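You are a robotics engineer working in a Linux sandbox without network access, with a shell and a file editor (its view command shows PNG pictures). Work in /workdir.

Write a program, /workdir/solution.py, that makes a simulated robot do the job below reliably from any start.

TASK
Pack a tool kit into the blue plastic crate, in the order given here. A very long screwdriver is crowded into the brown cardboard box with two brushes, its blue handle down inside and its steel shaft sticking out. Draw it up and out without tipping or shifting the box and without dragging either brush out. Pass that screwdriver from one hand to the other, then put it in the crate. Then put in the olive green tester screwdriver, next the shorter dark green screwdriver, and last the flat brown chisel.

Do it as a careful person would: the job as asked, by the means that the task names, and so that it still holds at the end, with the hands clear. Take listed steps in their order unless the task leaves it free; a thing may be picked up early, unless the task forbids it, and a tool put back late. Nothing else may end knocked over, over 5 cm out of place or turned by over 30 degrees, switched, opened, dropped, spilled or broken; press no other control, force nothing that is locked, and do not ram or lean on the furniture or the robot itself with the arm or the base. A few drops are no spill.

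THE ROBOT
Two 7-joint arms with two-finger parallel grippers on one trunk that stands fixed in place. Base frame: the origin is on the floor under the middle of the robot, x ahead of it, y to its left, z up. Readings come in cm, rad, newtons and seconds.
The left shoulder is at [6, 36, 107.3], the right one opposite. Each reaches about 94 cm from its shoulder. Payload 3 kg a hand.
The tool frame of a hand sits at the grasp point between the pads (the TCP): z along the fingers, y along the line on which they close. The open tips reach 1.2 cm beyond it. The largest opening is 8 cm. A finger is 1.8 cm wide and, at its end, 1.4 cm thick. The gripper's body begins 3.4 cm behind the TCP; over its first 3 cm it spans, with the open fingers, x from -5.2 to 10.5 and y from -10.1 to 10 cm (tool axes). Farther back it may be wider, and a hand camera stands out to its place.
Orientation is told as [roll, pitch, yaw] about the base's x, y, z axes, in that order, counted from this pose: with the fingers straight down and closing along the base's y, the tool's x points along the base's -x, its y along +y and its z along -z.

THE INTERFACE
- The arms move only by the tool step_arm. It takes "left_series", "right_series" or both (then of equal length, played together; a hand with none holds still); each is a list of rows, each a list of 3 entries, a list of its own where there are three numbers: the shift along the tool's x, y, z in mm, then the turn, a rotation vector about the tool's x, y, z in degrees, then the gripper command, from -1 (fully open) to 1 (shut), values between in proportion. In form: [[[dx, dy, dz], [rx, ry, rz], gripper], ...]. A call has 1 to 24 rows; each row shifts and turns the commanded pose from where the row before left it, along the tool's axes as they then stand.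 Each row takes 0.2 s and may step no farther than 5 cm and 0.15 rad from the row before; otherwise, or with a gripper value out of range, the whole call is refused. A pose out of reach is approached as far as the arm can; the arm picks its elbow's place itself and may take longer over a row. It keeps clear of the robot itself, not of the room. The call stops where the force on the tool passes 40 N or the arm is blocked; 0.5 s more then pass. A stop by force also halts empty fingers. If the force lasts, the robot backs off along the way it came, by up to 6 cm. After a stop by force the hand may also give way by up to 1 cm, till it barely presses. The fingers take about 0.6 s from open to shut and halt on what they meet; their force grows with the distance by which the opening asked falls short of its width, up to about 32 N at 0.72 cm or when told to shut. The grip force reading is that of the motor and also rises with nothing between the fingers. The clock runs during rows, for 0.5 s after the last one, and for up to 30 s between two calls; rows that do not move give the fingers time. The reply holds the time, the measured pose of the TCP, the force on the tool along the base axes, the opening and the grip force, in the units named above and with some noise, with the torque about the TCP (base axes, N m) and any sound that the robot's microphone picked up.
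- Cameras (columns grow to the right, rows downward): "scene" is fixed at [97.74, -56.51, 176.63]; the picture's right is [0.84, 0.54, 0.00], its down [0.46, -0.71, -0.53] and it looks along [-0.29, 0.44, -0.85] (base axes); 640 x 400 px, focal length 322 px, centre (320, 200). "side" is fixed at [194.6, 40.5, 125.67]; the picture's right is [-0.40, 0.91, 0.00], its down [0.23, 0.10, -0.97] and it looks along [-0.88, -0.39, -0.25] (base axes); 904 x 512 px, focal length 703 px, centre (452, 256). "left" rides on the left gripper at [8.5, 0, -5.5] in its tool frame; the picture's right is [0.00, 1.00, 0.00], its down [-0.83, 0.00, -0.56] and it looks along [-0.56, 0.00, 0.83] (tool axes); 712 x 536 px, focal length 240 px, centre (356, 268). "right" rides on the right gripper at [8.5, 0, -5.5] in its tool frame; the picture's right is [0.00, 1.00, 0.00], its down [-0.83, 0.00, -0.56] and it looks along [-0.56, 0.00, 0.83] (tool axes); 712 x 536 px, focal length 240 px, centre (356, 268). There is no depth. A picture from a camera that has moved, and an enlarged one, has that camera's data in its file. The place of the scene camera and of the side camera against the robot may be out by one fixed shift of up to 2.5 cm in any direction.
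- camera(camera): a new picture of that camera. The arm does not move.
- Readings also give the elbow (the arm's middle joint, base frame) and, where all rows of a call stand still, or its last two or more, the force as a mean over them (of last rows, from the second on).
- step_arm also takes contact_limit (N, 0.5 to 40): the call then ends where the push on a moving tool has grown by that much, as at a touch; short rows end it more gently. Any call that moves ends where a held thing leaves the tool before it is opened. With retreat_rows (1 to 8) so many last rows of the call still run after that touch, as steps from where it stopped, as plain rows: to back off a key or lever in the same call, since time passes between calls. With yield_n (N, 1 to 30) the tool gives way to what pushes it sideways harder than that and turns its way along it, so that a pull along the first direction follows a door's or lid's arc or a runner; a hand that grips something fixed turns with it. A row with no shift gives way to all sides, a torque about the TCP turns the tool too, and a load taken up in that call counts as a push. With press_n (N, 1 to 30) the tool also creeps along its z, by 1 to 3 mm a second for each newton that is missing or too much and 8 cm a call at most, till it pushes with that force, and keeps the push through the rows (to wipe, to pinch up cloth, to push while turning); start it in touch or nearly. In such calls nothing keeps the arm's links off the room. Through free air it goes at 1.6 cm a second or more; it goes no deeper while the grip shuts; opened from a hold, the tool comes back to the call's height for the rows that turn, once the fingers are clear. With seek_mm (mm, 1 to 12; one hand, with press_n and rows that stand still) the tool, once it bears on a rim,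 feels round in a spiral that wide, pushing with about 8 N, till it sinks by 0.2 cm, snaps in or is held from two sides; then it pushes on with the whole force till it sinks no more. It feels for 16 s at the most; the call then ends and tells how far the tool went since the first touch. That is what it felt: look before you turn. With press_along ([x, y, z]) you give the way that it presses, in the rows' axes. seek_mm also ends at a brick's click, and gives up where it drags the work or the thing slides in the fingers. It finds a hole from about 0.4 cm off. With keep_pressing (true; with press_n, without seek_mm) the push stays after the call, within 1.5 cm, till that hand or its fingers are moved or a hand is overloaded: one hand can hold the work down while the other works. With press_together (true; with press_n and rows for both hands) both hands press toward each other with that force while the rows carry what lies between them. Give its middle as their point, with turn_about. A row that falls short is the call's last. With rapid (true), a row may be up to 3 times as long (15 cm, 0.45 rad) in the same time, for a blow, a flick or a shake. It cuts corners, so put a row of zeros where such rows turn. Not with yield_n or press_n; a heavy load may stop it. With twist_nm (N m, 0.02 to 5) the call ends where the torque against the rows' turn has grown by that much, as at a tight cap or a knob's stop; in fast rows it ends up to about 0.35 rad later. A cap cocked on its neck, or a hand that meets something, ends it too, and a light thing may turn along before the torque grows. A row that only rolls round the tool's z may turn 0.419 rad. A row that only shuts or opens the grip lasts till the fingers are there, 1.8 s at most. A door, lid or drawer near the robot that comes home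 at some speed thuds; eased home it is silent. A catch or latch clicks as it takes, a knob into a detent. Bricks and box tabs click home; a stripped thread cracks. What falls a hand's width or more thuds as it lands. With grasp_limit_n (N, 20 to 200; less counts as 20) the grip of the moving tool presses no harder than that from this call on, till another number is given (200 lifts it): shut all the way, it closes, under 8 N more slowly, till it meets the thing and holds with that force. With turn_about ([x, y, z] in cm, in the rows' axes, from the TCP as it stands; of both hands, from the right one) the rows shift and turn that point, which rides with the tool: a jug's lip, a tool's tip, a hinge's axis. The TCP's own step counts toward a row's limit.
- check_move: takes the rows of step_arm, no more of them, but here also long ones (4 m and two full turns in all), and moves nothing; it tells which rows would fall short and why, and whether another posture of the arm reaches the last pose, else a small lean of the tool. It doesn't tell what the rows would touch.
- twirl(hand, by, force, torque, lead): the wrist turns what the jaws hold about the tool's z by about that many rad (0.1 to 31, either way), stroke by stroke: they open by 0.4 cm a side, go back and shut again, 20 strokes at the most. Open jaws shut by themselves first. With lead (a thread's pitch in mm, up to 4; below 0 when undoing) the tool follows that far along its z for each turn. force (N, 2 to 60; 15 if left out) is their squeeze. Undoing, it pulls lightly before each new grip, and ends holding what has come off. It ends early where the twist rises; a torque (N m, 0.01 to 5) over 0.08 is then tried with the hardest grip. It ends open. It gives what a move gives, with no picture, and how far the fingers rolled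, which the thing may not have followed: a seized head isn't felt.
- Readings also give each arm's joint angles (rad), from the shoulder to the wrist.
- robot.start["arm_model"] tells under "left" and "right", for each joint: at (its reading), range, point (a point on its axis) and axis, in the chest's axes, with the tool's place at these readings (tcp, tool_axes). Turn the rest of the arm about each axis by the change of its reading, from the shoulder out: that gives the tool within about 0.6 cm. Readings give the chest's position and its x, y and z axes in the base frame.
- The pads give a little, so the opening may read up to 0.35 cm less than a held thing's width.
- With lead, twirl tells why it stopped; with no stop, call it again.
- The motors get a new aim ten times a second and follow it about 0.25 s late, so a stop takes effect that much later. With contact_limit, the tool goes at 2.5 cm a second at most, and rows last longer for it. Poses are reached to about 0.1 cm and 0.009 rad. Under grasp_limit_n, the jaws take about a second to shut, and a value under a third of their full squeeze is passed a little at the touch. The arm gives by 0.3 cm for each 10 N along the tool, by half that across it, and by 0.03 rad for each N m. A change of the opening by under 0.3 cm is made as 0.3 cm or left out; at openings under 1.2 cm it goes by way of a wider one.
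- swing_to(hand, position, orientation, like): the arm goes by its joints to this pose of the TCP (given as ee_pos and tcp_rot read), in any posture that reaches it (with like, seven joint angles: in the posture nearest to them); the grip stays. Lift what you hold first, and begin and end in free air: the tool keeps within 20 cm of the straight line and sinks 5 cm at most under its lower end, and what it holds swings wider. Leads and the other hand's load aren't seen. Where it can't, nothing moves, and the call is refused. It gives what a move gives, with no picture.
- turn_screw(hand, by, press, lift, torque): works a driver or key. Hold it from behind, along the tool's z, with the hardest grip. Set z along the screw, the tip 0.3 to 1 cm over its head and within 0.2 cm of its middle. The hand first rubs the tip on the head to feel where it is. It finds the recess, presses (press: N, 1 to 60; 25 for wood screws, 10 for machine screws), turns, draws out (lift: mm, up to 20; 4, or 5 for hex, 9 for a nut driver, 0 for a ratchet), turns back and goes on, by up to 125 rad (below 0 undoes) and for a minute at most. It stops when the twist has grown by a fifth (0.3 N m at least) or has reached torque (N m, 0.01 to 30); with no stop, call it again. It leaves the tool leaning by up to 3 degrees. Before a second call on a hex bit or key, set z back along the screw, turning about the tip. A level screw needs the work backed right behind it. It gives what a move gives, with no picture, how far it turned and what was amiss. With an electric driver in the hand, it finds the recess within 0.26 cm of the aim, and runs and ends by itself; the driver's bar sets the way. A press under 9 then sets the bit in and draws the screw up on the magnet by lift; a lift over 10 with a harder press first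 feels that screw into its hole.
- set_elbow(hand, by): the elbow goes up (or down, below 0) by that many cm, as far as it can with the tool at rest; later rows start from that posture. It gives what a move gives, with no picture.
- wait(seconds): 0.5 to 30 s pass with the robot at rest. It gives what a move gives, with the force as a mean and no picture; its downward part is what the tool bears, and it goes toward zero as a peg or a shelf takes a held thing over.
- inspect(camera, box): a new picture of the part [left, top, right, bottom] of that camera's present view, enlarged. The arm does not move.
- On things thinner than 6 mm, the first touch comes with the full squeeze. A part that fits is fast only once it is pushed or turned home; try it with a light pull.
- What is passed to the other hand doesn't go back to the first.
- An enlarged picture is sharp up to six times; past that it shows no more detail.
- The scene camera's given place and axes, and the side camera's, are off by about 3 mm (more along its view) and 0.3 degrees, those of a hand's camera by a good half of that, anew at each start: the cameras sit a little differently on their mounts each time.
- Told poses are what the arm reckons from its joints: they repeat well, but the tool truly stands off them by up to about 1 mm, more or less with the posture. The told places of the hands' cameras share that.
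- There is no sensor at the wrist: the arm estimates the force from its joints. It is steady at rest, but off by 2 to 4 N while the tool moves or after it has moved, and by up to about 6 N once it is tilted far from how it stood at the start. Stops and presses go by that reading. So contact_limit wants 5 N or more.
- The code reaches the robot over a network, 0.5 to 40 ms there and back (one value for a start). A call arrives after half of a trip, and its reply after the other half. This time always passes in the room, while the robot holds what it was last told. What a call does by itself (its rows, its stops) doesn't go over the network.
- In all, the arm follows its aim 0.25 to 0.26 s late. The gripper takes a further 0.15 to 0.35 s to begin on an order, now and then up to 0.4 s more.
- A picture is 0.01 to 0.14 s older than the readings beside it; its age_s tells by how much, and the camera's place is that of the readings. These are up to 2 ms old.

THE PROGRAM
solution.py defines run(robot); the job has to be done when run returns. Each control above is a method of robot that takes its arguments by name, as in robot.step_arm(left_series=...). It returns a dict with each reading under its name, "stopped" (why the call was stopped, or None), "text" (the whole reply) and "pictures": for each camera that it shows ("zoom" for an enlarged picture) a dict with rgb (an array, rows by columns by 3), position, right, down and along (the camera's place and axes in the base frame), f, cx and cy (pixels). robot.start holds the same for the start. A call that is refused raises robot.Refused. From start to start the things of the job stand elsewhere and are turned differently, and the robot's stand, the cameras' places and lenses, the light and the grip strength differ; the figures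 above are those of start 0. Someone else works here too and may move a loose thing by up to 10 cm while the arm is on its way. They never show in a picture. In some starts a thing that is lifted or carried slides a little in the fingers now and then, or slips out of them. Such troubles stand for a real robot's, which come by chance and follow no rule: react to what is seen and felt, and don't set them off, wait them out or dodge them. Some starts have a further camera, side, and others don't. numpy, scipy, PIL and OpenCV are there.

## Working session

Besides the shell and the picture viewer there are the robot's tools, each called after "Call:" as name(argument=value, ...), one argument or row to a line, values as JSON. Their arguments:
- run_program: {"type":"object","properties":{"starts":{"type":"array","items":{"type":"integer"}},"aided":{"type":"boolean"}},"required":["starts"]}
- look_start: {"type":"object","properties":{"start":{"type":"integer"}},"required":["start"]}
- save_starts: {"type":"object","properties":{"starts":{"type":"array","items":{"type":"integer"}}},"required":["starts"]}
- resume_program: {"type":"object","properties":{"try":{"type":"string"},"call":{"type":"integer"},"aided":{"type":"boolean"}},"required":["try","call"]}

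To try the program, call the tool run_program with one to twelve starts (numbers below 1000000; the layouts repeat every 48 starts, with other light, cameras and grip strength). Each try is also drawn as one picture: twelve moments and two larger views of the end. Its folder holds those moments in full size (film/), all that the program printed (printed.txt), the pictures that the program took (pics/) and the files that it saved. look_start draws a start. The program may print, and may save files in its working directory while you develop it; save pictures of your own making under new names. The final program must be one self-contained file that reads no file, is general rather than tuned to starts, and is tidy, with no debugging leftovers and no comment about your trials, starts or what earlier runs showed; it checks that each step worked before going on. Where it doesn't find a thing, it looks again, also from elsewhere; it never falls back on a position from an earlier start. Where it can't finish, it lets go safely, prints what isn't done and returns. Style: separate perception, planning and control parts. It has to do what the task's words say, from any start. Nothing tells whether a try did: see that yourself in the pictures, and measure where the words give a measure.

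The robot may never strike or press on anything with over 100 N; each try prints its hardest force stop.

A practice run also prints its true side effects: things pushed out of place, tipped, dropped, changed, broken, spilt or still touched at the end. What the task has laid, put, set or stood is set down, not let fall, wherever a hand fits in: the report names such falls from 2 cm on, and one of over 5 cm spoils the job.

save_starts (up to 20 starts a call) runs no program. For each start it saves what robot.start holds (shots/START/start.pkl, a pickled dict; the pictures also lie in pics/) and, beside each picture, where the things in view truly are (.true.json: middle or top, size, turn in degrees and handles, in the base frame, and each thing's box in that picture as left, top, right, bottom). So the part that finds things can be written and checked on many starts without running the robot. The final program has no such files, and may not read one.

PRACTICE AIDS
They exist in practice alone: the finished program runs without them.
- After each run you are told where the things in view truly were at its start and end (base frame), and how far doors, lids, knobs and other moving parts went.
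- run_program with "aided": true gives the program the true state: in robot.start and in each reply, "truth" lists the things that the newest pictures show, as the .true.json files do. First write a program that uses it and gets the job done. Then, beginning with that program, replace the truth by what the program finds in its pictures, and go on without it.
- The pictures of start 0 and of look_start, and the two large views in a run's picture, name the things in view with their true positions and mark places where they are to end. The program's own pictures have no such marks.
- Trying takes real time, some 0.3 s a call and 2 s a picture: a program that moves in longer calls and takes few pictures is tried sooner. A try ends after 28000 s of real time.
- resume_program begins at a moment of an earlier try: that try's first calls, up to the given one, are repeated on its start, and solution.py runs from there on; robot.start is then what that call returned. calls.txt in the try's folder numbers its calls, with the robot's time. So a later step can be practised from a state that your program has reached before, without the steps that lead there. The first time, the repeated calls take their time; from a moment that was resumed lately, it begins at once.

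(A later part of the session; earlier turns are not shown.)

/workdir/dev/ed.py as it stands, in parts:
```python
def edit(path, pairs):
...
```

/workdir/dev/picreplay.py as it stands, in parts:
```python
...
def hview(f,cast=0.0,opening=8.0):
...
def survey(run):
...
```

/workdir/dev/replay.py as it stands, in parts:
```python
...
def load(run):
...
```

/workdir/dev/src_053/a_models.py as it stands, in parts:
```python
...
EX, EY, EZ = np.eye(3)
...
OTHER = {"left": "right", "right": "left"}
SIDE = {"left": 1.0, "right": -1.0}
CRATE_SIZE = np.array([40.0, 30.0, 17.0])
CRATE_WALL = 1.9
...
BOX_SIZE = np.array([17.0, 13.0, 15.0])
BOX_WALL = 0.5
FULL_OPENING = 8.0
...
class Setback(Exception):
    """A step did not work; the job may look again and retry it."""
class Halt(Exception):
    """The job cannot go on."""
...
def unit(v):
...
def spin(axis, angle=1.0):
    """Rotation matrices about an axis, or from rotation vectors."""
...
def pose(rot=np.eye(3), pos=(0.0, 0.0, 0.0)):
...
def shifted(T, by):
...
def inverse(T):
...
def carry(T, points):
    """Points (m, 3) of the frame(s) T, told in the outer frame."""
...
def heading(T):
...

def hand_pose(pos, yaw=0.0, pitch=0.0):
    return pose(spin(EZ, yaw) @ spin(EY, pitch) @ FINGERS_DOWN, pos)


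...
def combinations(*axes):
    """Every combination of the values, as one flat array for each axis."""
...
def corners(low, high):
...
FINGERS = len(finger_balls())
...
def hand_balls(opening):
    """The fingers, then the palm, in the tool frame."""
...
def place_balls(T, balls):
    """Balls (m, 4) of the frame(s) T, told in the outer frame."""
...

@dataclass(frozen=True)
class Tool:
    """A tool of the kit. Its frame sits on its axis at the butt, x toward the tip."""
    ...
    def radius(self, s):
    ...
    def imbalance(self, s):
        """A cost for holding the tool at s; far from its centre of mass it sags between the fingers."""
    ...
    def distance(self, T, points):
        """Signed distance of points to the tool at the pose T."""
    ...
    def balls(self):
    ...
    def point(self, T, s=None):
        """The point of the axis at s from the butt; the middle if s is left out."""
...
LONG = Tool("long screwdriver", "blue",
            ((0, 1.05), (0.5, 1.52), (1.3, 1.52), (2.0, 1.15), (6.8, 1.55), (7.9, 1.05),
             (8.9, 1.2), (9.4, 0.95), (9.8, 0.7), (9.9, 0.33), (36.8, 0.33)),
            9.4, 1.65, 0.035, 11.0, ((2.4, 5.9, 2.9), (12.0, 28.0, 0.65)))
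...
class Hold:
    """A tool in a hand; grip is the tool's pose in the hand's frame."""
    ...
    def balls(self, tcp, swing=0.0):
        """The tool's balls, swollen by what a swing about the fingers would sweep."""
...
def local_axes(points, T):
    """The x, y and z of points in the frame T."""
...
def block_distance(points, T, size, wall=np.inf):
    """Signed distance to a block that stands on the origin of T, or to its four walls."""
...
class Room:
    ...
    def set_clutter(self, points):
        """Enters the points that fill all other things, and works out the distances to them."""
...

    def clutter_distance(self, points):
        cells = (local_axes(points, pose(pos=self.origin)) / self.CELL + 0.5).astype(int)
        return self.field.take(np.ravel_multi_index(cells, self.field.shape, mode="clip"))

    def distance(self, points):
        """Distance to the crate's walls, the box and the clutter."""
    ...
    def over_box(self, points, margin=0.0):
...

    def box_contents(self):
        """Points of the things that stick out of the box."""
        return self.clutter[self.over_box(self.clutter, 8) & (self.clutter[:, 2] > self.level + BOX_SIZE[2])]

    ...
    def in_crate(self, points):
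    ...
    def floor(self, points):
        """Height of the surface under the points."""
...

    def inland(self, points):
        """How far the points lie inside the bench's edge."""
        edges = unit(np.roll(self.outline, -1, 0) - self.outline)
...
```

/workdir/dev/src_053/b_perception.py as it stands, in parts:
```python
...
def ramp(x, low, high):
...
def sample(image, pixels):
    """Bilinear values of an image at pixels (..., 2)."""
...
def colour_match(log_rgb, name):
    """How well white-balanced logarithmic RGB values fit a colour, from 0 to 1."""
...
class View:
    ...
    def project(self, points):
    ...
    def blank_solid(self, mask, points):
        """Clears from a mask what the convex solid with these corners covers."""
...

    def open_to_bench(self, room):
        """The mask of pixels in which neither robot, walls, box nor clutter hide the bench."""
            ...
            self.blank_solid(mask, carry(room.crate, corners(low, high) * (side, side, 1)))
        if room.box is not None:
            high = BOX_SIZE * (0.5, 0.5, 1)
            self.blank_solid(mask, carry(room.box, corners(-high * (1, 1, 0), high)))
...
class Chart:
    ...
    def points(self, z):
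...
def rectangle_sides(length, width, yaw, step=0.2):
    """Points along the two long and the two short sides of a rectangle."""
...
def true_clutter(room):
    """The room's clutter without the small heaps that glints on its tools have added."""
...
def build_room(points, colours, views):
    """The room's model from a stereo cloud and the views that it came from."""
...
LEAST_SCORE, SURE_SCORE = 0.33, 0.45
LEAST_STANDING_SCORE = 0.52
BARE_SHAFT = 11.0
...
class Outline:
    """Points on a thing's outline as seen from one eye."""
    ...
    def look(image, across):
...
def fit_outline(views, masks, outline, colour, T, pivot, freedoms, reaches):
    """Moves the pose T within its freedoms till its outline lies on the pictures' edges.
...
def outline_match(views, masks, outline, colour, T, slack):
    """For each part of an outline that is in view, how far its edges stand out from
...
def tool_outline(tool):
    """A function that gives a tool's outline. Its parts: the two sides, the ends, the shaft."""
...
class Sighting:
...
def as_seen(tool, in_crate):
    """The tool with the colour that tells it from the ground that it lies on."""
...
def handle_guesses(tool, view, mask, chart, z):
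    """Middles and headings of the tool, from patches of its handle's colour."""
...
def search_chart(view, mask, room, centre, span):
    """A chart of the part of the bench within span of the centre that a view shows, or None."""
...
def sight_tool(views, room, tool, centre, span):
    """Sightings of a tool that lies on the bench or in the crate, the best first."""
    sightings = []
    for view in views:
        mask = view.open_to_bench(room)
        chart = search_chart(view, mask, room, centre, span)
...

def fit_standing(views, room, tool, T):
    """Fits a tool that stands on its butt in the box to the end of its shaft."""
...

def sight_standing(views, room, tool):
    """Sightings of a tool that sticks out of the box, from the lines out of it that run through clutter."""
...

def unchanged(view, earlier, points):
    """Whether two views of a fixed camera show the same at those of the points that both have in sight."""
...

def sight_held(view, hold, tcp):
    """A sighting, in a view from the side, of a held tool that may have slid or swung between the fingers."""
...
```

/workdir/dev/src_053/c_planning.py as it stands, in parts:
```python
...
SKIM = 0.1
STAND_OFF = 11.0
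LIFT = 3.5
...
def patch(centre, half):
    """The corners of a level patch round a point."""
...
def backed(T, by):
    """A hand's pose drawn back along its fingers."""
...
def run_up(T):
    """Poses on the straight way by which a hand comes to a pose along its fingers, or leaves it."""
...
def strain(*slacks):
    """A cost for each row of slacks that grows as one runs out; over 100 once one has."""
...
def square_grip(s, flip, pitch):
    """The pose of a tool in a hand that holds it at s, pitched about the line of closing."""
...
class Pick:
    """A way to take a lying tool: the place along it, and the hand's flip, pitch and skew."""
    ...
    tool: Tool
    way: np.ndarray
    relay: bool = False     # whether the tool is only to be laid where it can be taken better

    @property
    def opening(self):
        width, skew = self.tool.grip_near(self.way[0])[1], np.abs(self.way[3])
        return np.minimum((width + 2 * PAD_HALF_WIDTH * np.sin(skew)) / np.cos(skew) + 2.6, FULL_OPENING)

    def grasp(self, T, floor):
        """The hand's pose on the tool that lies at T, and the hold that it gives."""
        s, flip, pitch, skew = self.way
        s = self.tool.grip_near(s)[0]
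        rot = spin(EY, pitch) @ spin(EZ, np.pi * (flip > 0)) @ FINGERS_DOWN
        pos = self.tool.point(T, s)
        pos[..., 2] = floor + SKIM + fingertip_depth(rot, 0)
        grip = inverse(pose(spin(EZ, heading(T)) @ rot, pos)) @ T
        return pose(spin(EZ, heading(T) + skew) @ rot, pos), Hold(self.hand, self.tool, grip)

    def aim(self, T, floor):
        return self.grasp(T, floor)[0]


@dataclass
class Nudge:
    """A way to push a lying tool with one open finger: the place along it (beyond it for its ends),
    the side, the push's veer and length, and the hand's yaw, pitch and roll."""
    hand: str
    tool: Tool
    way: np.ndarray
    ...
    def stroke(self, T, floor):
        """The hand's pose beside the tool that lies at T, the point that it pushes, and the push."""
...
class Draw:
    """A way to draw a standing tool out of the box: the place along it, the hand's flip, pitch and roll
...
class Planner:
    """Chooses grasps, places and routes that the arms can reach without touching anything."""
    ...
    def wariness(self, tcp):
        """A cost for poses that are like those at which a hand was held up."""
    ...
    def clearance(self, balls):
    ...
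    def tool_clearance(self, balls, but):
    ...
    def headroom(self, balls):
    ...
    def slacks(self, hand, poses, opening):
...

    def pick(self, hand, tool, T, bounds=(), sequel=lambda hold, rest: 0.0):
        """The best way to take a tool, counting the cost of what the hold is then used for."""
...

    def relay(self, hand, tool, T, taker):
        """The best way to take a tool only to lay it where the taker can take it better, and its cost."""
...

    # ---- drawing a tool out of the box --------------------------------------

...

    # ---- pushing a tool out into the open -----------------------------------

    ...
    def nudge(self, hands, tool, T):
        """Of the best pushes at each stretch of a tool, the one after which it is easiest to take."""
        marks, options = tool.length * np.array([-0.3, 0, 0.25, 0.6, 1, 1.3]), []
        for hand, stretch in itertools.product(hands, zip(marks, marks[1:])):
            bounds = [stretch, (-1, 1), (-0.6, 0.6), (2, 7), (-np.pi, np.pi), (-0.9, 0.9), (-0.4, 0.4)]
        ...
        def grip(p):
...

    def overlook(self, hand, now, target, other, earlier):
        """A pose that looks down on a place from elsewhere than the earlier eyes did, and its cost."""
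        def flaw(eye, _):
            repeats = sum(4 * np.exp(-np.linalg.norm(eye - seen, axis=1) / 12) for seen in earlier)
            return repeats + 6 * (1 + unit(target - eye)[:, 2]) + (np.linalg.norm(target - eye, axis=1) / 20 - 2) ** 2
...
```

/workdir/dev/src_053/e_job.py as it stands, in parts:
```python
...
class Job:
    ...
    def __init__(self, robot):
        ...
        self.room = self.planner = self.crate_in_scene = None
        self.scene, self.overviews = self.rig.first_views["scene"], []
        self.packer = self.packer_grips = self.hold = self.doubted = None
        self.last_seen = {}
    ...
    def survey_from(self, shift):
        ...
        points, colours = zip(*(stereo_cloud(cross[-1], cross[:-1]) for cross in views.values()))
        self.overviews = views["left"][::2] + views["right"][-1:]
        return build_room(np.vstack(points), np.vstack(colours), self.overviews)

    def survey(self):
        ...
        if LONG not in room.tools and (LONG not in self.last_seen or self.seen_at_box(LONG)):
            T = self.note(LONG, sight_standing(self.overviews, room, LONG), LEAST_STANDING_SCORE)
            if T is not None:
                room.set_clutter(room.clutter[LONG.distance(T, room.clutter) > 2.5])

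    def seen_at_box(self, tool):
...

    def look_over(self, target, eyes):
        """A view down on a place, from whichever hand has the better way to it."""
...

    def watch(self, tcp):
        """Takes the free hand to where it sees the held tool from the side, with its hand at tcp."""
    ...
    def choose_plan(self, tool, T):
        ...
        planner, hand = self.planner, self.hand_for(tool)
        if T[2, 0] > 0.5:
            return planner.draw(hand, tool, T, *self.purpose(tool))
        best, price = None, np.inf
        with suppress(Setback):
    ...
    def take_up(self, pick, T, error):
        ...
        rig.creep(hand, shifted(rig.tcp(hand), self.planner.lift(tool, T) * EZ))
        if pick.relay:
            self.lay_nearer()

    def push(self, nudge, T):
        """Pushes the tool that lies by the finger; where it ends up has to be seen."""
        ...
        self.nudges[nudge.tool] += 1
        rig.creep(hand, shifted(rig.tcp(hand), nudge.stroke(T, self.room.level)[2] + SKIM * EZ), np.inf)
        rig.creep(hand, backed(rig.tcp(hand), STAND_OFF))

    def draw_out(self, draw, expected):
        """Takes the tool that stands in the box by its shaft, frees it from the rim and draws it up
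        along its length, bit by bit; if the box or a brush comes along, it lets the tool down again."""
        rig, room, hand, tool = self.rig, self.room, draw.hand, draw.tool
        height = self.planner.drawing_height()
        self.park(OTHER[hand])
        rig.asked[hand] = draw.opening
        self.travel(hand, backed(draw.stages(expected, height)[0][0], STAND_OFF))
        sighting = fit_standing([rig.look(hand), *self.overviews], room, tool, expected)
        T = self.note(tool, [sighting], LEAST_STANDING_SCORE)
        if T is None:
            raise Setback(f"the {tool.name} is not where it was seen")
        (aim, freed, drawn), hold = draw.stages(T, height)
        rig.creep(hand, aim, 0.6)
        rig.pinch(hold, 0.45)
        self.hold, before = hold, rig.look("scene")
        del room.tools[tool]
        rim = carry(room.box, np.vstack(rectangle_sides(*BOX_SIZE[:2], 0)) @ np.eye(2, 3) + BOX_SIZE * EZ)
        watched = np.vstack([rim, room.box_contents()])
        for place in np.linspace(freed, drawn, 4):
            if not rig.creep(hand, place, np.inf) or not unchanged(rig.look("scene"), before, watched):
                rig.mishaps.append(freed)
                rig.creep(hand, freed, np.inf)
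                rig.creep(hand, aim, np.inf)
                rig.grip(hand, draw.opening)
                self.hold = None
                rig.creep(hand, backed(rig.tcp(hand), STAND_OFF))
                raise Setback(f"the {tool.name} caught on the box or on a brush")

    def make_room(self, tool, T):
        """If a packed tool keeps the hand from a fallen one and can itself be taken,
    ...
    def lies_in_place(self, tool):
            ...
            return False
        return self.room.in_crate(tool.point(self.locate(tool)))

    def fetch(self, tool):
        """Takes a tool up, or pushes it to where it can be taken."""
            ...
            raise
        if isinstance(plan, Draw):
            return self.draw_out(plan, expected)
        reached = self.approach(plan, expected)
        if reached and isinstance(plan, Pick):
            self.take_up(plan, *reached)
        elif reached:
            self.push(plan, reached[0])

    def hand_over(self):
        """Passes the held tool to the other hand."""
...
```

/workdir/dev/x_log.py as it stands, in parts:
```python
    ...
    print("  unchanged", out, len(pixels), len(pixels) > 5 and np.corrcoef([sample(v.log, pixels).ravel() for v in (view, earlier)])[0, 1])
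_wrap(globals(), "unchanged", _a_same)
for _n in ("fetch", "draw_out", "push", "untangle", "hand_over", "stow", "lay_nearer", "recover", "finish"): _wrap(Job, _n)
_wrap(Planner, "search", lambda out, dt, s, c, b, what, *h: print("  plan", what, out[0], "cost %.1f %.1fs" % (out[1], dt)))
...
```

View /workdir/dev/m1.png

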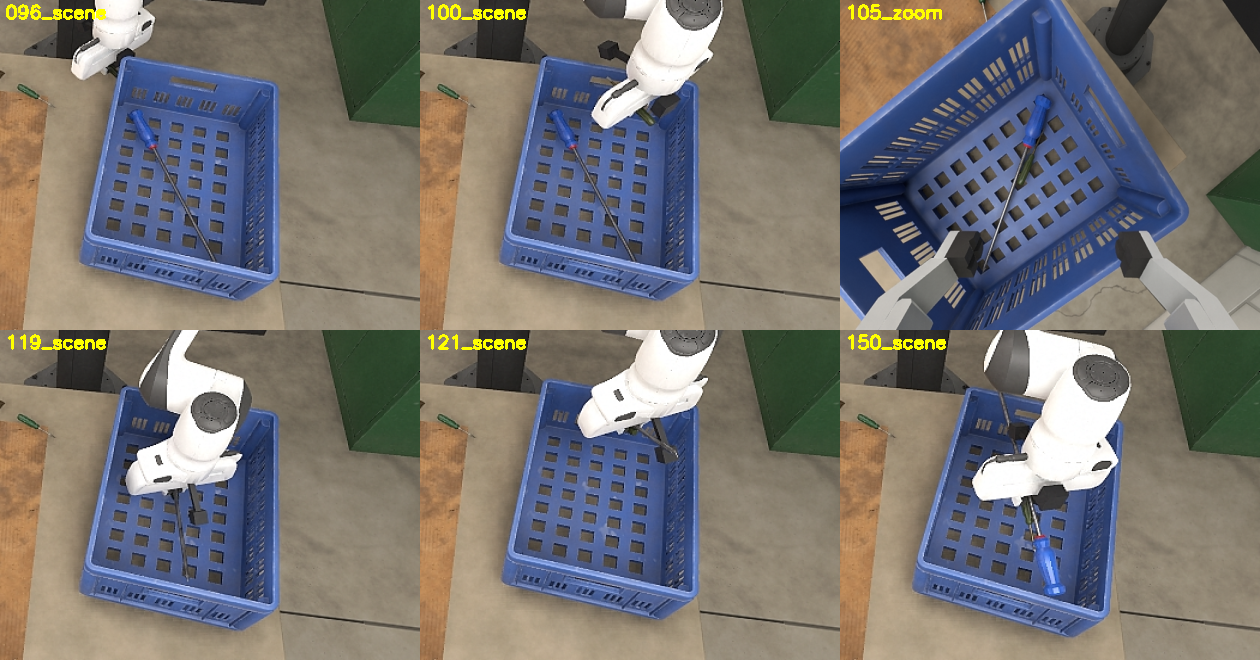

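```bash
cd /workdir && cat > /tmp/e3.py <<'EOF'
from ed import edit
edit('a_models.py', [("""def hand_pose(pos, yaw=0.0, pitch=0.0):
""", """def pointing(pos, axis):
    \"\"\"The pose at a place whose x runs along an axis and whose y is level.\"\"\"
    return pose(spin(EZ, np.arctan2(axis[1], axis[0])) @ spin(EY, -np.arcsin(axis[2])), pos)


def hand_pose(pos, yaw=0.0, pitch=0.0):
"""),
("""    def inland(self, points):
""", """    def propped(self, tool, T):
        \"\"\"Whether a tool at T rests on something other than the bench or the crate's floor.\"\"\"
        return tool.point(T)[2] > self.floor(tool.point(T)) + 3

    def inland(self, points):
""")])
edit('b_perception.py', [("    def open_to_bench(self, room):", "        if room.box is not None:\n            high = BOX",
'''    def past_walls(self, crate, point=None):
        """The mask of pixels that show neither the robot nor the crate's walls, or those before a point."""
        mask, high = self.clear.copy(), CRATE_SIZE * (0.5, 0.5, 1)
        for axis, side in itertools.product((0, 1), (-1, 1)):
            low = -high * (1, 1, 0)
            low[axis] = high[axis] - CRATE_WALL
            if point is None or np.prod(side * local_axes(np.array([self.eye, point]), crate)[axis] - low[axis]) < 0:
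                self.blank_solid(mask, carry(crate, corners(low, high) * (side, side, 1)))
        return mask

    def open_to_bench(self, room):
        """The mask of pixels in which neither robot, walls, box nor clutter hide the bench."""
        mask = self.past_walls(room.crate)
'''),
("def fit_standing(views, room, tool, T):", "def sight_standing(",
'''def fit_stretch(views, masks, tool, T, low, high, freedoms):
    """Fits a stretch of a tool that is free to shift (along, across) and to turn by the given sizes;
    tells its pose, how well each part of the stretch fits, and the share of it that the first view shows."""
    def outline(at, eye):
        line = tool_outline(tool)(at, eye)
        inside = np.abs(local_axes(line.points, at)[0] - (low + high) / 2) < (high - low) / 2 + 0.5
        return Outline(*(column[inside] for column in astuple(line)))

    along, across, turn = freedoms
    freedoms = [np.kron(size, T[:3, axis]) for axis in (1, 2) for size in ((across, 0), (0, turn))]
    T = fit_outline(views, masks, outline, tool.colour, T, tool.point(T, (low + high) / 2),
                    freedoms + [np.kron((along, 0), T[:3, 0])], (1.6, 0.8, 0.4))
    return T, *outline_match(views, masks, outline, tool.colour, T, 0.2)


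def fit_standing(views, room, tool, T):
    """Fits a tool that stands on its butt in the box to the end of its shaft."""
    masks = [view.clear for view in views]
    T, match, shown = fit_stretch(views, masks, tool, T, tool.length - BARE_SHAFT, tool.length, (0, 1.2, 0.1))
    score = sum(match.values())
    return Sighting(shifted(T, T[:3, 0] * (room.level + tool.radius(0) - T[2, 3]) / T[2, 0]), score, score, shown)


'''),
("""    sightings = []
    for k in np.argsort(misses)[:8]:
""", "def unchanged(",
'''    guesses = [pointing(butts[k], axes[k]) for k in np.argsort(misses)[:8] if misses[k] < 1.0]
    return sorted((fit_standing(views, room, tool, T) for T in guesses), key=lambda s: -s.score)


def fit_propped(views, room, tool, T):
    """Fits a tool that leans on something, its handle first; it takes views from well apart round it."""
    handle = tool.point(T, tool.handle / 2)
    looks, masks = as_seen(tool, room.in_crate(handle)), [view.past_walls(room.crate, handle) for view in views]
    for reach in (1.6 * tool.handle, tool.length):
        T, match, shown = fit_stretch(views, masks, looks, T, 0, reach, (1.2, 1.2, 2.5 / reach))
    spine = tool.point(T, np.linspace(0, tool.length, 20))
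    sides = [unit(np.cross(T[:3, 0], handle - view.eye)) for view, mask in zip(views, masks)
             if sample(mask, view.project(spine)).mean() > 0.4]
    parallax = max((np.linalg.norm(a - b) for a in sides for b in sides), default=0.0)
    edges = np.mean(list(match.values())) if match else 0.0
    score = ramp(parallax, 0.15, 0.25) * (edges + min(match.get(part, 0.0) for part in (0, 1, 3))) / 2
    return Sighting(T, score, edges, shown)


def propped_guesses(views, room, tool, centre):
    """Poses, at any height and slope, from the newest view's patches of the handle's colour that the others share."""
    view, z, s = views[-1], room.level + 8, np.linspace(-0.3, 1.3, 9) * tool.handle
    chart = search_chart(view, view.clear, room, centre, 30)
    tints = [cv2.GaussianBlur(colour_match(v.log, tool.colour) * v.clear, (0, 0), 2) for v in views]
    heights, slopes = combinations(np.arange(-7, 12, 0.7), np.tan(np.arange(-1.1, 1.2, 0.08)))
    for middle, yaw in handle_guesses(tool, view, view.clear, chart, z) if chart else ():
        way = spin(EZ, yaw)[:, 0]
        handle = np.r_[middle, z] - way * (tool.length - tool.handle) / 2
        ray = (view.eye - handle) / (view.eye[2] - z)
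        axes = unit(way + np.outer(slopes, ray))
        butts = handle + np.outer(heights, ray) - axes * tool.handle / 2
        spines = butts[:, None] + axes[:, None] * s[:, None]
        tinted = sum(sample(tint, v.project(spines)) for tint, v in zip(tints, views))
        for k in np.argsort(tinted @ np.where((s > 0) & (s < tool.handle), -1, 0.5))[:4]:
            yield pointing(butts[k], axes[k])


def sight_propped(views, room, tool, centre):
    """Sightings of a tool with a coloured handle that has fallen onto something, the best first."""
    guesses = propped_guesses(views, room, as_seen(tool, True), centre)
    sightings = (fit_propped(views, room, tool, T) for T in guesses)
    return sorted((s for s in sightings if room.propped(tool, s.pose)), key=lambda s: -s.score)


''')])
EOF
dev/py /tmp/e3.py && python3 dev/build.py x_log.py && cat > dev/t_prop.py <<'EOF'
from picreplay import *
import time,pickle
run='053_start1064'; d=f'/workdir/runs/{run}/pics/'
if not os.path.exists('/tmp/r1064.pkl'):
    casts,_,_,room=survey(run); pickle.dump((casts,room),open('/tmp/r1064.pkl','wb'))
casts,room=pickle.load(open('/tmp/r1064.pkl','rb'))
vs=[hview(d+n+'_zoom.png',casts['left']) for n in ('066','069','074','078','083','086')]
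print([v.eye.round() for v in vs])
for n in range(2,7):
    t=time.time(); out=sight_propped(vs[max(0,n-4):n],room,LONG,np.array([72,20,75.]))
    print(n,'%.1fs'%(time.time()-t),[(LONG.point(s.pose).round(1).tolist(),round(np.degrees(heading(s.pose))),round(float(s.score),2),round(float(s.edges),2)) for s in out[:5]])
EOF
dev/py dev/t_prop.py
```

```text
2595 lines
[array([ 65.,  29., 112.]), array([ 63.,  30., 128.]), array([ 87.,  35., 116.]), array([ 76.,   9., 121.]), array([ 57.,  56., 121.]), array([ 86.,  21., 108.])]
2 1.1s [([55.5, 34.1, 87.1], 144, 0.0, 0.47), ([54.6, 35.3, 84.2], 141, 0.0, 0.46), ([54.8, 34.1, 85.0], 146, 0.0, 0.44), ([54.6, 35.3, 83.6], 141, 0.0, 0.45), ([81.9, 24.9, 89.6], 119, 0.0, 0.25)]
3 2.4s [([73.8, 19.6, 85.5], -41, 0.56, 0.6), ([73.8, 19.6, 85.5], -41, 0.56, 0.59), ([73.8, 19.6, 85.5], -41, 0.56, 0.59), ([73.8, 19.6, 85.5], -41, 0.56, 0.59), ([73.1, 21.7, 95.5], 124, 0.3, 0.31)]
4 3.3s [([73.8, 19.6, 85.5], -41, 0.57, 0.59), ([73.8, 19.6, 85.5], -41, 0.57, 0.59), ([73.8, 19.6, 85.6], -41, 0.56, 0.59), ([73.9, 19.6, 85.6], -41, 0.56, 0.59), ([68.8, 26.4, 101.1], -28, 0.26, 0.29)]
5 2.6s [([73.8, 19.6, 85.5], -41, 0.57, 0.6), ([73.8, 19.6, 85.5], -41, 0.57, 0.6), ([73.9, 19.6, 85.6], -41, 0.56, 0.59), ([73.9, 19.6, 85.5], -41, 0.56, 0.59), ([68.4, 30.6, 97.8], 6, 0.27, 0.3)]
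6 4.3s [([73.8, 19.6, 85.6], -41, 0.54, 0.57), ([73.8, 19.6, 85.6], -41, 0.54, 0.56), ([73.8, 19.6, 85.6], -41, 0.54, 0.56), ([73.8, 19.6, 85.6], -41, 0.54, 0.56), ([83.3, 22.7, 99.4], 93, 0.27, 0.29)]
```

```bash
cd /workdir && cat > /tmp/e4.py <<'EOF'
from ed import edit
edit('a_models.py', [("""    def box_contents(self):
""", """    def in_box(self, point):
        return self.over_box(point) and point[2] < self.level + BOX_SIZE[2] / 2

    def box_contents(self):
"""),
("""    def clutter_distance(self, points):
""", """    def clear_round(self, tool):
        \"\"\"Strikes from the clutter what may be a propped tool's own points.\"\"\"
        self.set_clutter(self.clutter[tool.distance(self.tools[tool], self.clutter) > 2.5])

    def clutter_distance(self, points):
""")])
edit('b_perception.py', [("def unchanged(view, earlier, points):", "def sight_held(", '''def box_at_rest(view, earlier, room):
    """Whether two views of a fixed camera show the box's rim, and what sticks out of it, the same."""
    if room.box is None:
        return True
    rim = carry(room.box, np.vstack(rectangle_sides(*BOX_SIZE[:2], 0)) @ np.eye(2, 3) + BOX_SIZE * EZ)
    pixels = view.project(np.vstack([rim, room.box_contents()]))
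    pixels = pixels[sample(view.clear * earlier.clear, pixels) > 0.99]
    return len(pixels) < 50 or np.corrcoef([sample(v.log, pixels).ravel() for v in (view, earlier)])[0, 1] > 0.7


'''),
("""    return sorted((s for s in sightings if room.propped(tool, s.pose)), key=lambda s: -s.score)
""", """    return sorted((s for s in sightings if s.score > SURE_SCORE and room.propped(tool, s.pose)), key=lambda s: -s.score)
""")])
edit('c_planning.py', [("""    way: np.ndarray
    opening = 4.5
""", "@dataclass\nclass Berth:", '''    way: np.ndarray
    height: float           # how high the tool's lower end is taken
    relay: bool = False
    opening = 4.5

    def passage(self, T):
        """The poses of the tool that stands at T once it is freed, and once it is up."""
        freed = T @ pose(spin(np.stack([0 * self.way[4], *self.way[4:]], -1)))
        return freed, shifted(freed, freed[..., :3, 0] * (self.height - T[2, 3]) / freed[..., 2, :1])

    def stages(self, T):
        """The hand's poses with the tool as it stands at T, freed, and up; and the hold."""
        s, flip, pitch, roll = self.way[:4]
        hold = Hold(self.hand, self.tool, square_grip(s, flip, pitch))
        in_tool = pose(spin(EX, roll)) @ inverse(hold.grip)
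        return np.stack([stage @ in_tool for stage in (T, *self.passage(T))]), hold


class Hoist(Draw):
    """A way to lift a tool straight off what it leans on; a level shift, not a turn, frees it."""

    def passage(self, T):
        freed = shifted(T, np.stack([*self.way[4:], 0 * self.way[4] + 1.5], -1))
        lowest = self.tool.point(T, [0, self.tool.length])[:, 2].min()
        return freed, shifted(freed, max(self.height - lowest, LIFT) * EZ)


'''),
("    def pick(self, hand, tool, T, bounds=(), sequel=lambda hold, rest: 0.0):", "    def relay(", '''    def pick(self, hand, tool, T, bounds, sequel):
        """The best way to take a tool, counting the cost of what the hold is then used for."""
        def cost(p):
            price, hold = own_cost(replace(plan, way=p[:len(ways)]), T)
            return price + sequel(hold, p[len(ways):])

        room, round_it = self.room, [tool.grips[-1][:2], (-1, 1), (-0.75, 0.75), (-np.pi, np.pi)]
        if not room.propped(tool, T):
            plan, ways, own_cost = Pick(hand, tool, None), self.pick_bounds(tool), self.pick_cost
        elif room.in_box(T[:3, 3]):
            height = room.box_contents()[:, 2].max(initial=room.level + BOX_SIZE[2]) + 3
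            plan, ways, own_cost = Draw(hand, tool, None, height), round_it + [(-0.3, 0.3)] * 2, self.draw_cost
        else:
            height = room.level + CRATE_SIZE[2]
            plan, ways, own_cost = Hoist(hand, tool, None, height), round_it + [(-3, 3)] * 2, self.hoist_cost
        best, price = self.search(cost, ways + list(bounds), f"take the {tool.name}")
        return replace(plan, way=best[:len(ways)]), price

'''),
("    # ---- drawing a tool out of the box", "    # ---- pushing a tool out", '''    # ---- taking a tool that does not lie flat -------------------------------

    def raising_cost(self, plan, stages):
        """The cost of the hand's way to such a tool and up with it."""
        poses = np.stack([*run_up(stages[0]), *np.linspace(*stages[1:], 4)])
        body = place_balls(poses[:2], hand_balls(plan.opening))
        return self.wariness(stages[1]) + strain(
            self.slacks(plan.hand, poses, plan.opening).min(0), self.headroom(body[0]),
            self.tool_clearance(body, plan.tool).min(0), self.tool_clearance(body[..., FINGERS:, :], None).min(0))

    def draw_cost(self, draw, T):
        """Counts how wide the passage is for the handle between the box's rim and the brushes."""
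        room, tool, (stages, hold) = self.room, draw.tool, draw.stages(T)
        passage = tool.point(stages[1] @ hold.grip, np.arange(tool.handle, tool.length - 8)[:, None])
        free = np.minimum(room.clutter_distance(passage), block_distance(passage, room.box, BOX_SIZE, BOX_WALL))
        cost = 8 * np.exp(tool.radius(tool.handle / 2) - free.min(0)) + 20 * (draw.way[4:] ** 2).sum(0)
        return cost + 0.2 * tool.imbalance(hold.place) + self.raising_cost(draw, stages), hold

    def hoist_cost(self, hoist, T):
        """Counts how free the tool's way up is."""
        stages, hold = hoist.stages(T)
        free = self.clearance(hold.balls(np.linspace(*stages[1:], 8))).min(0)
        cost = 4 * np.exp(-free / 0.8) + 0.2 * (hoist.way[4:] ** 2).sum(0)
        return cost + hoist.tool.imbalance(hold.place) + self.raising_cost(hoist, stages), hold

'''),
("""        marks, options = tool.length * np.array([-0.3, 0, 0.25, 0.6, 1, 1.3]), []
""", """        if self.room.propped(tool, T):
            raise Setback(f"there is no clear way to take the {tool.name} from where it leans")
        marks, options = tool.length * np.array([-0.3, 0, 0.25, 0.6, 1, 1.3]), []
"""),
("""    def overlook(self, hand, now, target, other, earlier):
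        \"\"\"A pose that looks down on a place from elsewhere than the earlier eyes did, and its cost.\"\"\"
""", """    def overlook(self, hand, now, target, other, earlier):
        \"\"\"A pose that looks down on a place from elsewhere than the earlier views did, and its cost.\"\"\"
"""),
("np.linalg.norm(eye - seen, axis=1) / 12) for seen in earlier)", "np.linalg.norm(eye - view.eye, axis=1) / 12) for view in earlier)"),
])
edit('e_job.py', [
("""        self.scene, self.overviews = self.rig.first_views["scene"], []
""", """        self.scene, self.last_views = self.rig.first_views["scene"], []
"""),
("""        self.overviews = views["left"][::2] + views["right"][-1:]
        return build_room(np.vstack(points), np.vstack(colours), self.overviews)
""", """        self.last_views = views["left"][::2] + views["right"][-1:]
        return build_room(np.vstack(points), np.vstack(colours), self.last_views)
"""),
("""            T = self.note(LONG, sight_standing(self.overviews, room, LONG), LEAST_STANDING_SCORE)
            if T is not None:
                room.set_clutter(room.clutter[LONG.distance(T, room.clutter) > 2.5])
""", """            if self.note(LONG, sight_standing(self.last_views, room, LONG), LEAST_STANDING_SCORE) is not None:
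                room.clear_round(LONG)
"""),
("    def look_over(self, target, eyes):", "    def watch(self, tcp):", '''    def look_over(self, target, earlier):
        """A view down on a place, from whichever hand has the better way to it."""
        rig, options = self.rig, []
        for hand in SIDE:
            with suppress(Setback):
                T, price = self.planner.overlook(hand, rig.tcp(hand), target, rig.body(OTHER[hand]), earlier)
                options.append((price, hand, T))
        if not options:
            raise Setback("no hand can look at the place")
        _, hand, T = min(options, key=lambda option: option[0])
        self.travel(hand, T)
        rig.grip(hand, FULL_OPENING)
        return rig.look_closely(hand, patch(target, (24, 24)))

    def search(self, tool):
        """Has the hands look for a tool from place to place. A fallen one may lean on something,
        which takes several views to tell; till then only a sure sighting counts."""
        room, views, sightings = self.room, [], []
        may_lean = tool in room.let_go and not tool.flat
        for target in self.planner.search_places(self.last_seen.get(tool)):
            with suppress(Setback):
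                views.append(self.look_over(target, views))
                self.review_packed(views[-1])
                sightings += sight_tool(views[-1:], room, tool, target, 28)[:1]
                if may_lean and len(views) > 1 and all(s.score < SURE_SCORE for s in sightings):
                    self.last_views = views[-4:]
                    sightings += sight_propped(self.last_views, room, tool, target)
                sightings.sort(key=lambda s: -s.score)
                if self.note(tool, sightings, SURE_SCORE if may_lean and len(views) < 3 else LEAST_SCORE) is not None:
                    return

    def locate(self, tool):
        """Where a tool is; if that is not known, it is looked for."""
        if tool is LONG and tool not in self.room.tools and self.seen_at_box(tool):
            self.survey_again()
        if tool not in self.room.tools:
            unseen = tool not in self.last_seen
            self.search(tool)
            if tool not in self.room.tools:
                self.survey_again()
            elif self.room.propped(tool, self.room.tools[tool]):
                self.room.clear_round(tool)
            elif unseen:
                self.room.set_clutter(true_clutter(self.room))
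        if tool not in self.room.tools:
            raise Halt(f"the {tool.name} was not found")
        return self.room.tools[tool]

'''),
("""        if T[2, 0] > 0.5:
            return planner.draw(hand, tool, T, *self.purpose(tool))
""", ""),
("""        if pick.relay:
            self.lay_nearer()
""", ""),
("    def draw_out(self, draw, expected):", "    def make_room(", '''    def draw_out(self, draw, expected):
        """Takes a tool that stands in the box or leans on something, frees it and takes it up bit by bit;
        if it catches, or the box or a brush comes along, it lets the tool down again."""
        rig, room, hand, tool = self.rig, self.room, draw.hand, draw.tool
        self.park(OTHER[hand])
        rig.asked[hand] = draw.opening
        self.travel(hand, backed(draw.stages(expected)[0][0], STAND_OFF))
        fit, least_score = (fit_propped, LEAST_SCORE) if isinstance(draw, Hoist) else (fit_standing, LEAST_STANDING_SCORE)
        sighting = fit([rig.look(hand), *self.last_views], room, tool, expected)
        del room.tools[tool]
        if sighting.score < least_score:
            raise Setback(f"the {tool.name} is not where it was seen")
        (aim, freed, drawn), hold = draw.stages(sighting.pose)
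        rig.creep(hand, aim, 0.6)
        rig.pinch(hold, 0.45)
        self.hold, before = hold, rig.look("scene")
        for place in np.linspace(freed, drawn, 4):
            if not rig.creep(hand, place, np.inf) or not box_at_rest(rig.look("scene"), before, room):
                rig.mishaps.append(freed)
                rig.creep(hand, freed, np.inf)
                rig.creep(hand, aim, np.inf)
                rig.grip(hand, draw.opening)
                self.hold = None
                rig.creep(hand, backed(rig.tcp(hand), STAND_OFF))
                raise Setback(f"the {tool.name} caught on something")

'''),
("""        return self.room.in_crate(tool.point(self.locate(tool)))

    def fetch""", """        middle = tool.point(self.locate(tool))
        return self.room.in_crate(middle) and middle[2] < self.room.level + CRATE_SIZE[2] - 2

    def fetch"""),
("""        if isinstance(plan, Draw):
            return self.draw_out(plan, expected)
""", "    def hand_over(self):", """        if isinstance(plan, Draw):
            self.draw_out(plan, expected)
        elif reached := self.approach(plan, expected):
            (self.take_up if isinstance(plan, Pick) else self.push)(plan, *reached)
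        if self.hold and plan.relay:
            self.lay_nearer()

"""),
("    def push(self, nudge, T):", "    def push(self, nudge, T, error):"),
("nudge.stroke(T, self.room.level)[2] + SKIM * EZ), np.inf)", "nudge.stroke(T, self.room.level + error)[2] + SKIM * EZ), np.inf)"),
])
EOF
dev/py /tmp/e4.py && sed -i 's/^_wrap(globals(), "unchanged", _a_same)$/_wrap(globals(), "box_at_rest", lambda out, dt, *a: print("  box at rest", out))/' dev/x_log.py && cat >> /tmp/add.txt <<'EOF'
EOF
python3 - <<'EOF'
p='/workdir/dev/x_log.py'; s=open(p).read()
s=s.replace('for _n in ("fetch", "draw_out"','''def _a_prop(out, dt, views, room, tool, centre):
    print("  propped", tool.name, len(views), " | ".join(_desc(tool, s) for s in out[:2]), "true", _true(tool), "%.1fs" % dt)
    _S["rec"].append(("propped", [_slim(v) for v in views], dict(level=room.level, crate=room.crate.copy(), tools={t.name: T.copy() for t, T in room.tools.items()}), tool.name, centre, _true(tool)))
_wrap(globals(), "sight_propped", _a_prop)
_do = Job.draw_out
def _draw_out(self, draw, expected):
    f = globals()["fit_propped"]
    def g(views, room, tool, T):
        out = f(views, room, tool, T); print("  refit", _desc(tool, out), "expected", tool.point(T), "true", _true(tool)); return out
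    globals()["fit_propped"] = g
    try: return _do(self, draw, expected)
    finally: globals()["fit_propped"] = f
Job.draw_out = _draw_out
for _n in ("fetch", "draw_out"''')
open(p,'w').write(s)
EOF
python3 dev/build.py x_log.py; awk 'length>120 {print FILENAME": "FNR": "length}' src/*.py; grep -n "overviews\|drawing_height\|unchanged\|planner.pick\|\.draw(" src/*.py dev/fake.py dev/x_inbox.py
```

```text
2637 lines
src/e_job.py: 319: 122
src/e_job.py:243:            best, price = planner.pick(hand, tool, T, *self.purpose(tool))
dev/x_inbox.py:5:    T = room.tools[LONG]; height = P.drawing_height(); best = None
```

```bash
cd /workdir; wc -l src/*.py; ls dev
```

```text
   479 src/a_models.py
   794 src/b_perception.py
   641 src/c_planning.py
   171 src/d_control.py
   552 src/e_job.py
  2637 total
arm0.py
base.py
boxtruth.pkl
build.py
cloud.py
cloud150.pkl
cloud162.pkl
cloud164.pkl
cloud170.pkl
cloud180.pkl
cloud181.pkl
core.py
crops.py
data.py
draw.py
ed.py
fake.py
fk.sh
m1.png
mont.py
picreplay.py
postures.pkl
prof.py
py
r1051.pkl
replay.py
room150.pkl
room162.pkl
room164.pkl
room170.pkl
room180.pkl
room181.pkl
show.py
solution_038.py
solution_048.py
solution_053.py
src_053
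st.py
t_31.py
t_34.py
t_35.py
t_4072.py
t_4072b.py
t_43.py
t_again.py
t_along.py
t_box.py
t_c.py
t_ch.py
t_col.py
t_dbg.py
t_edge.py
t_edge2.py
t_flip.py
t_held.py
t_last.py
t_n.py
t_perc.py
t_plan.py
t_post.py
t_press.py
t_prop.py
t_r.py
t_r2.py
t_r3.py
t_route.py
t_scene.py
t_scene0.py
t_sight.py
t_st.py
t_stand.py
t_tint.py
t_tint2.py
tab.py
x_drop.py
x_elbow.py
x_force.py
x_hold.py
x_inbox.py
x_log.py
x_only.py
x_resurvey.py
x_settle.py
x_trace.py
x_untangle.py
```

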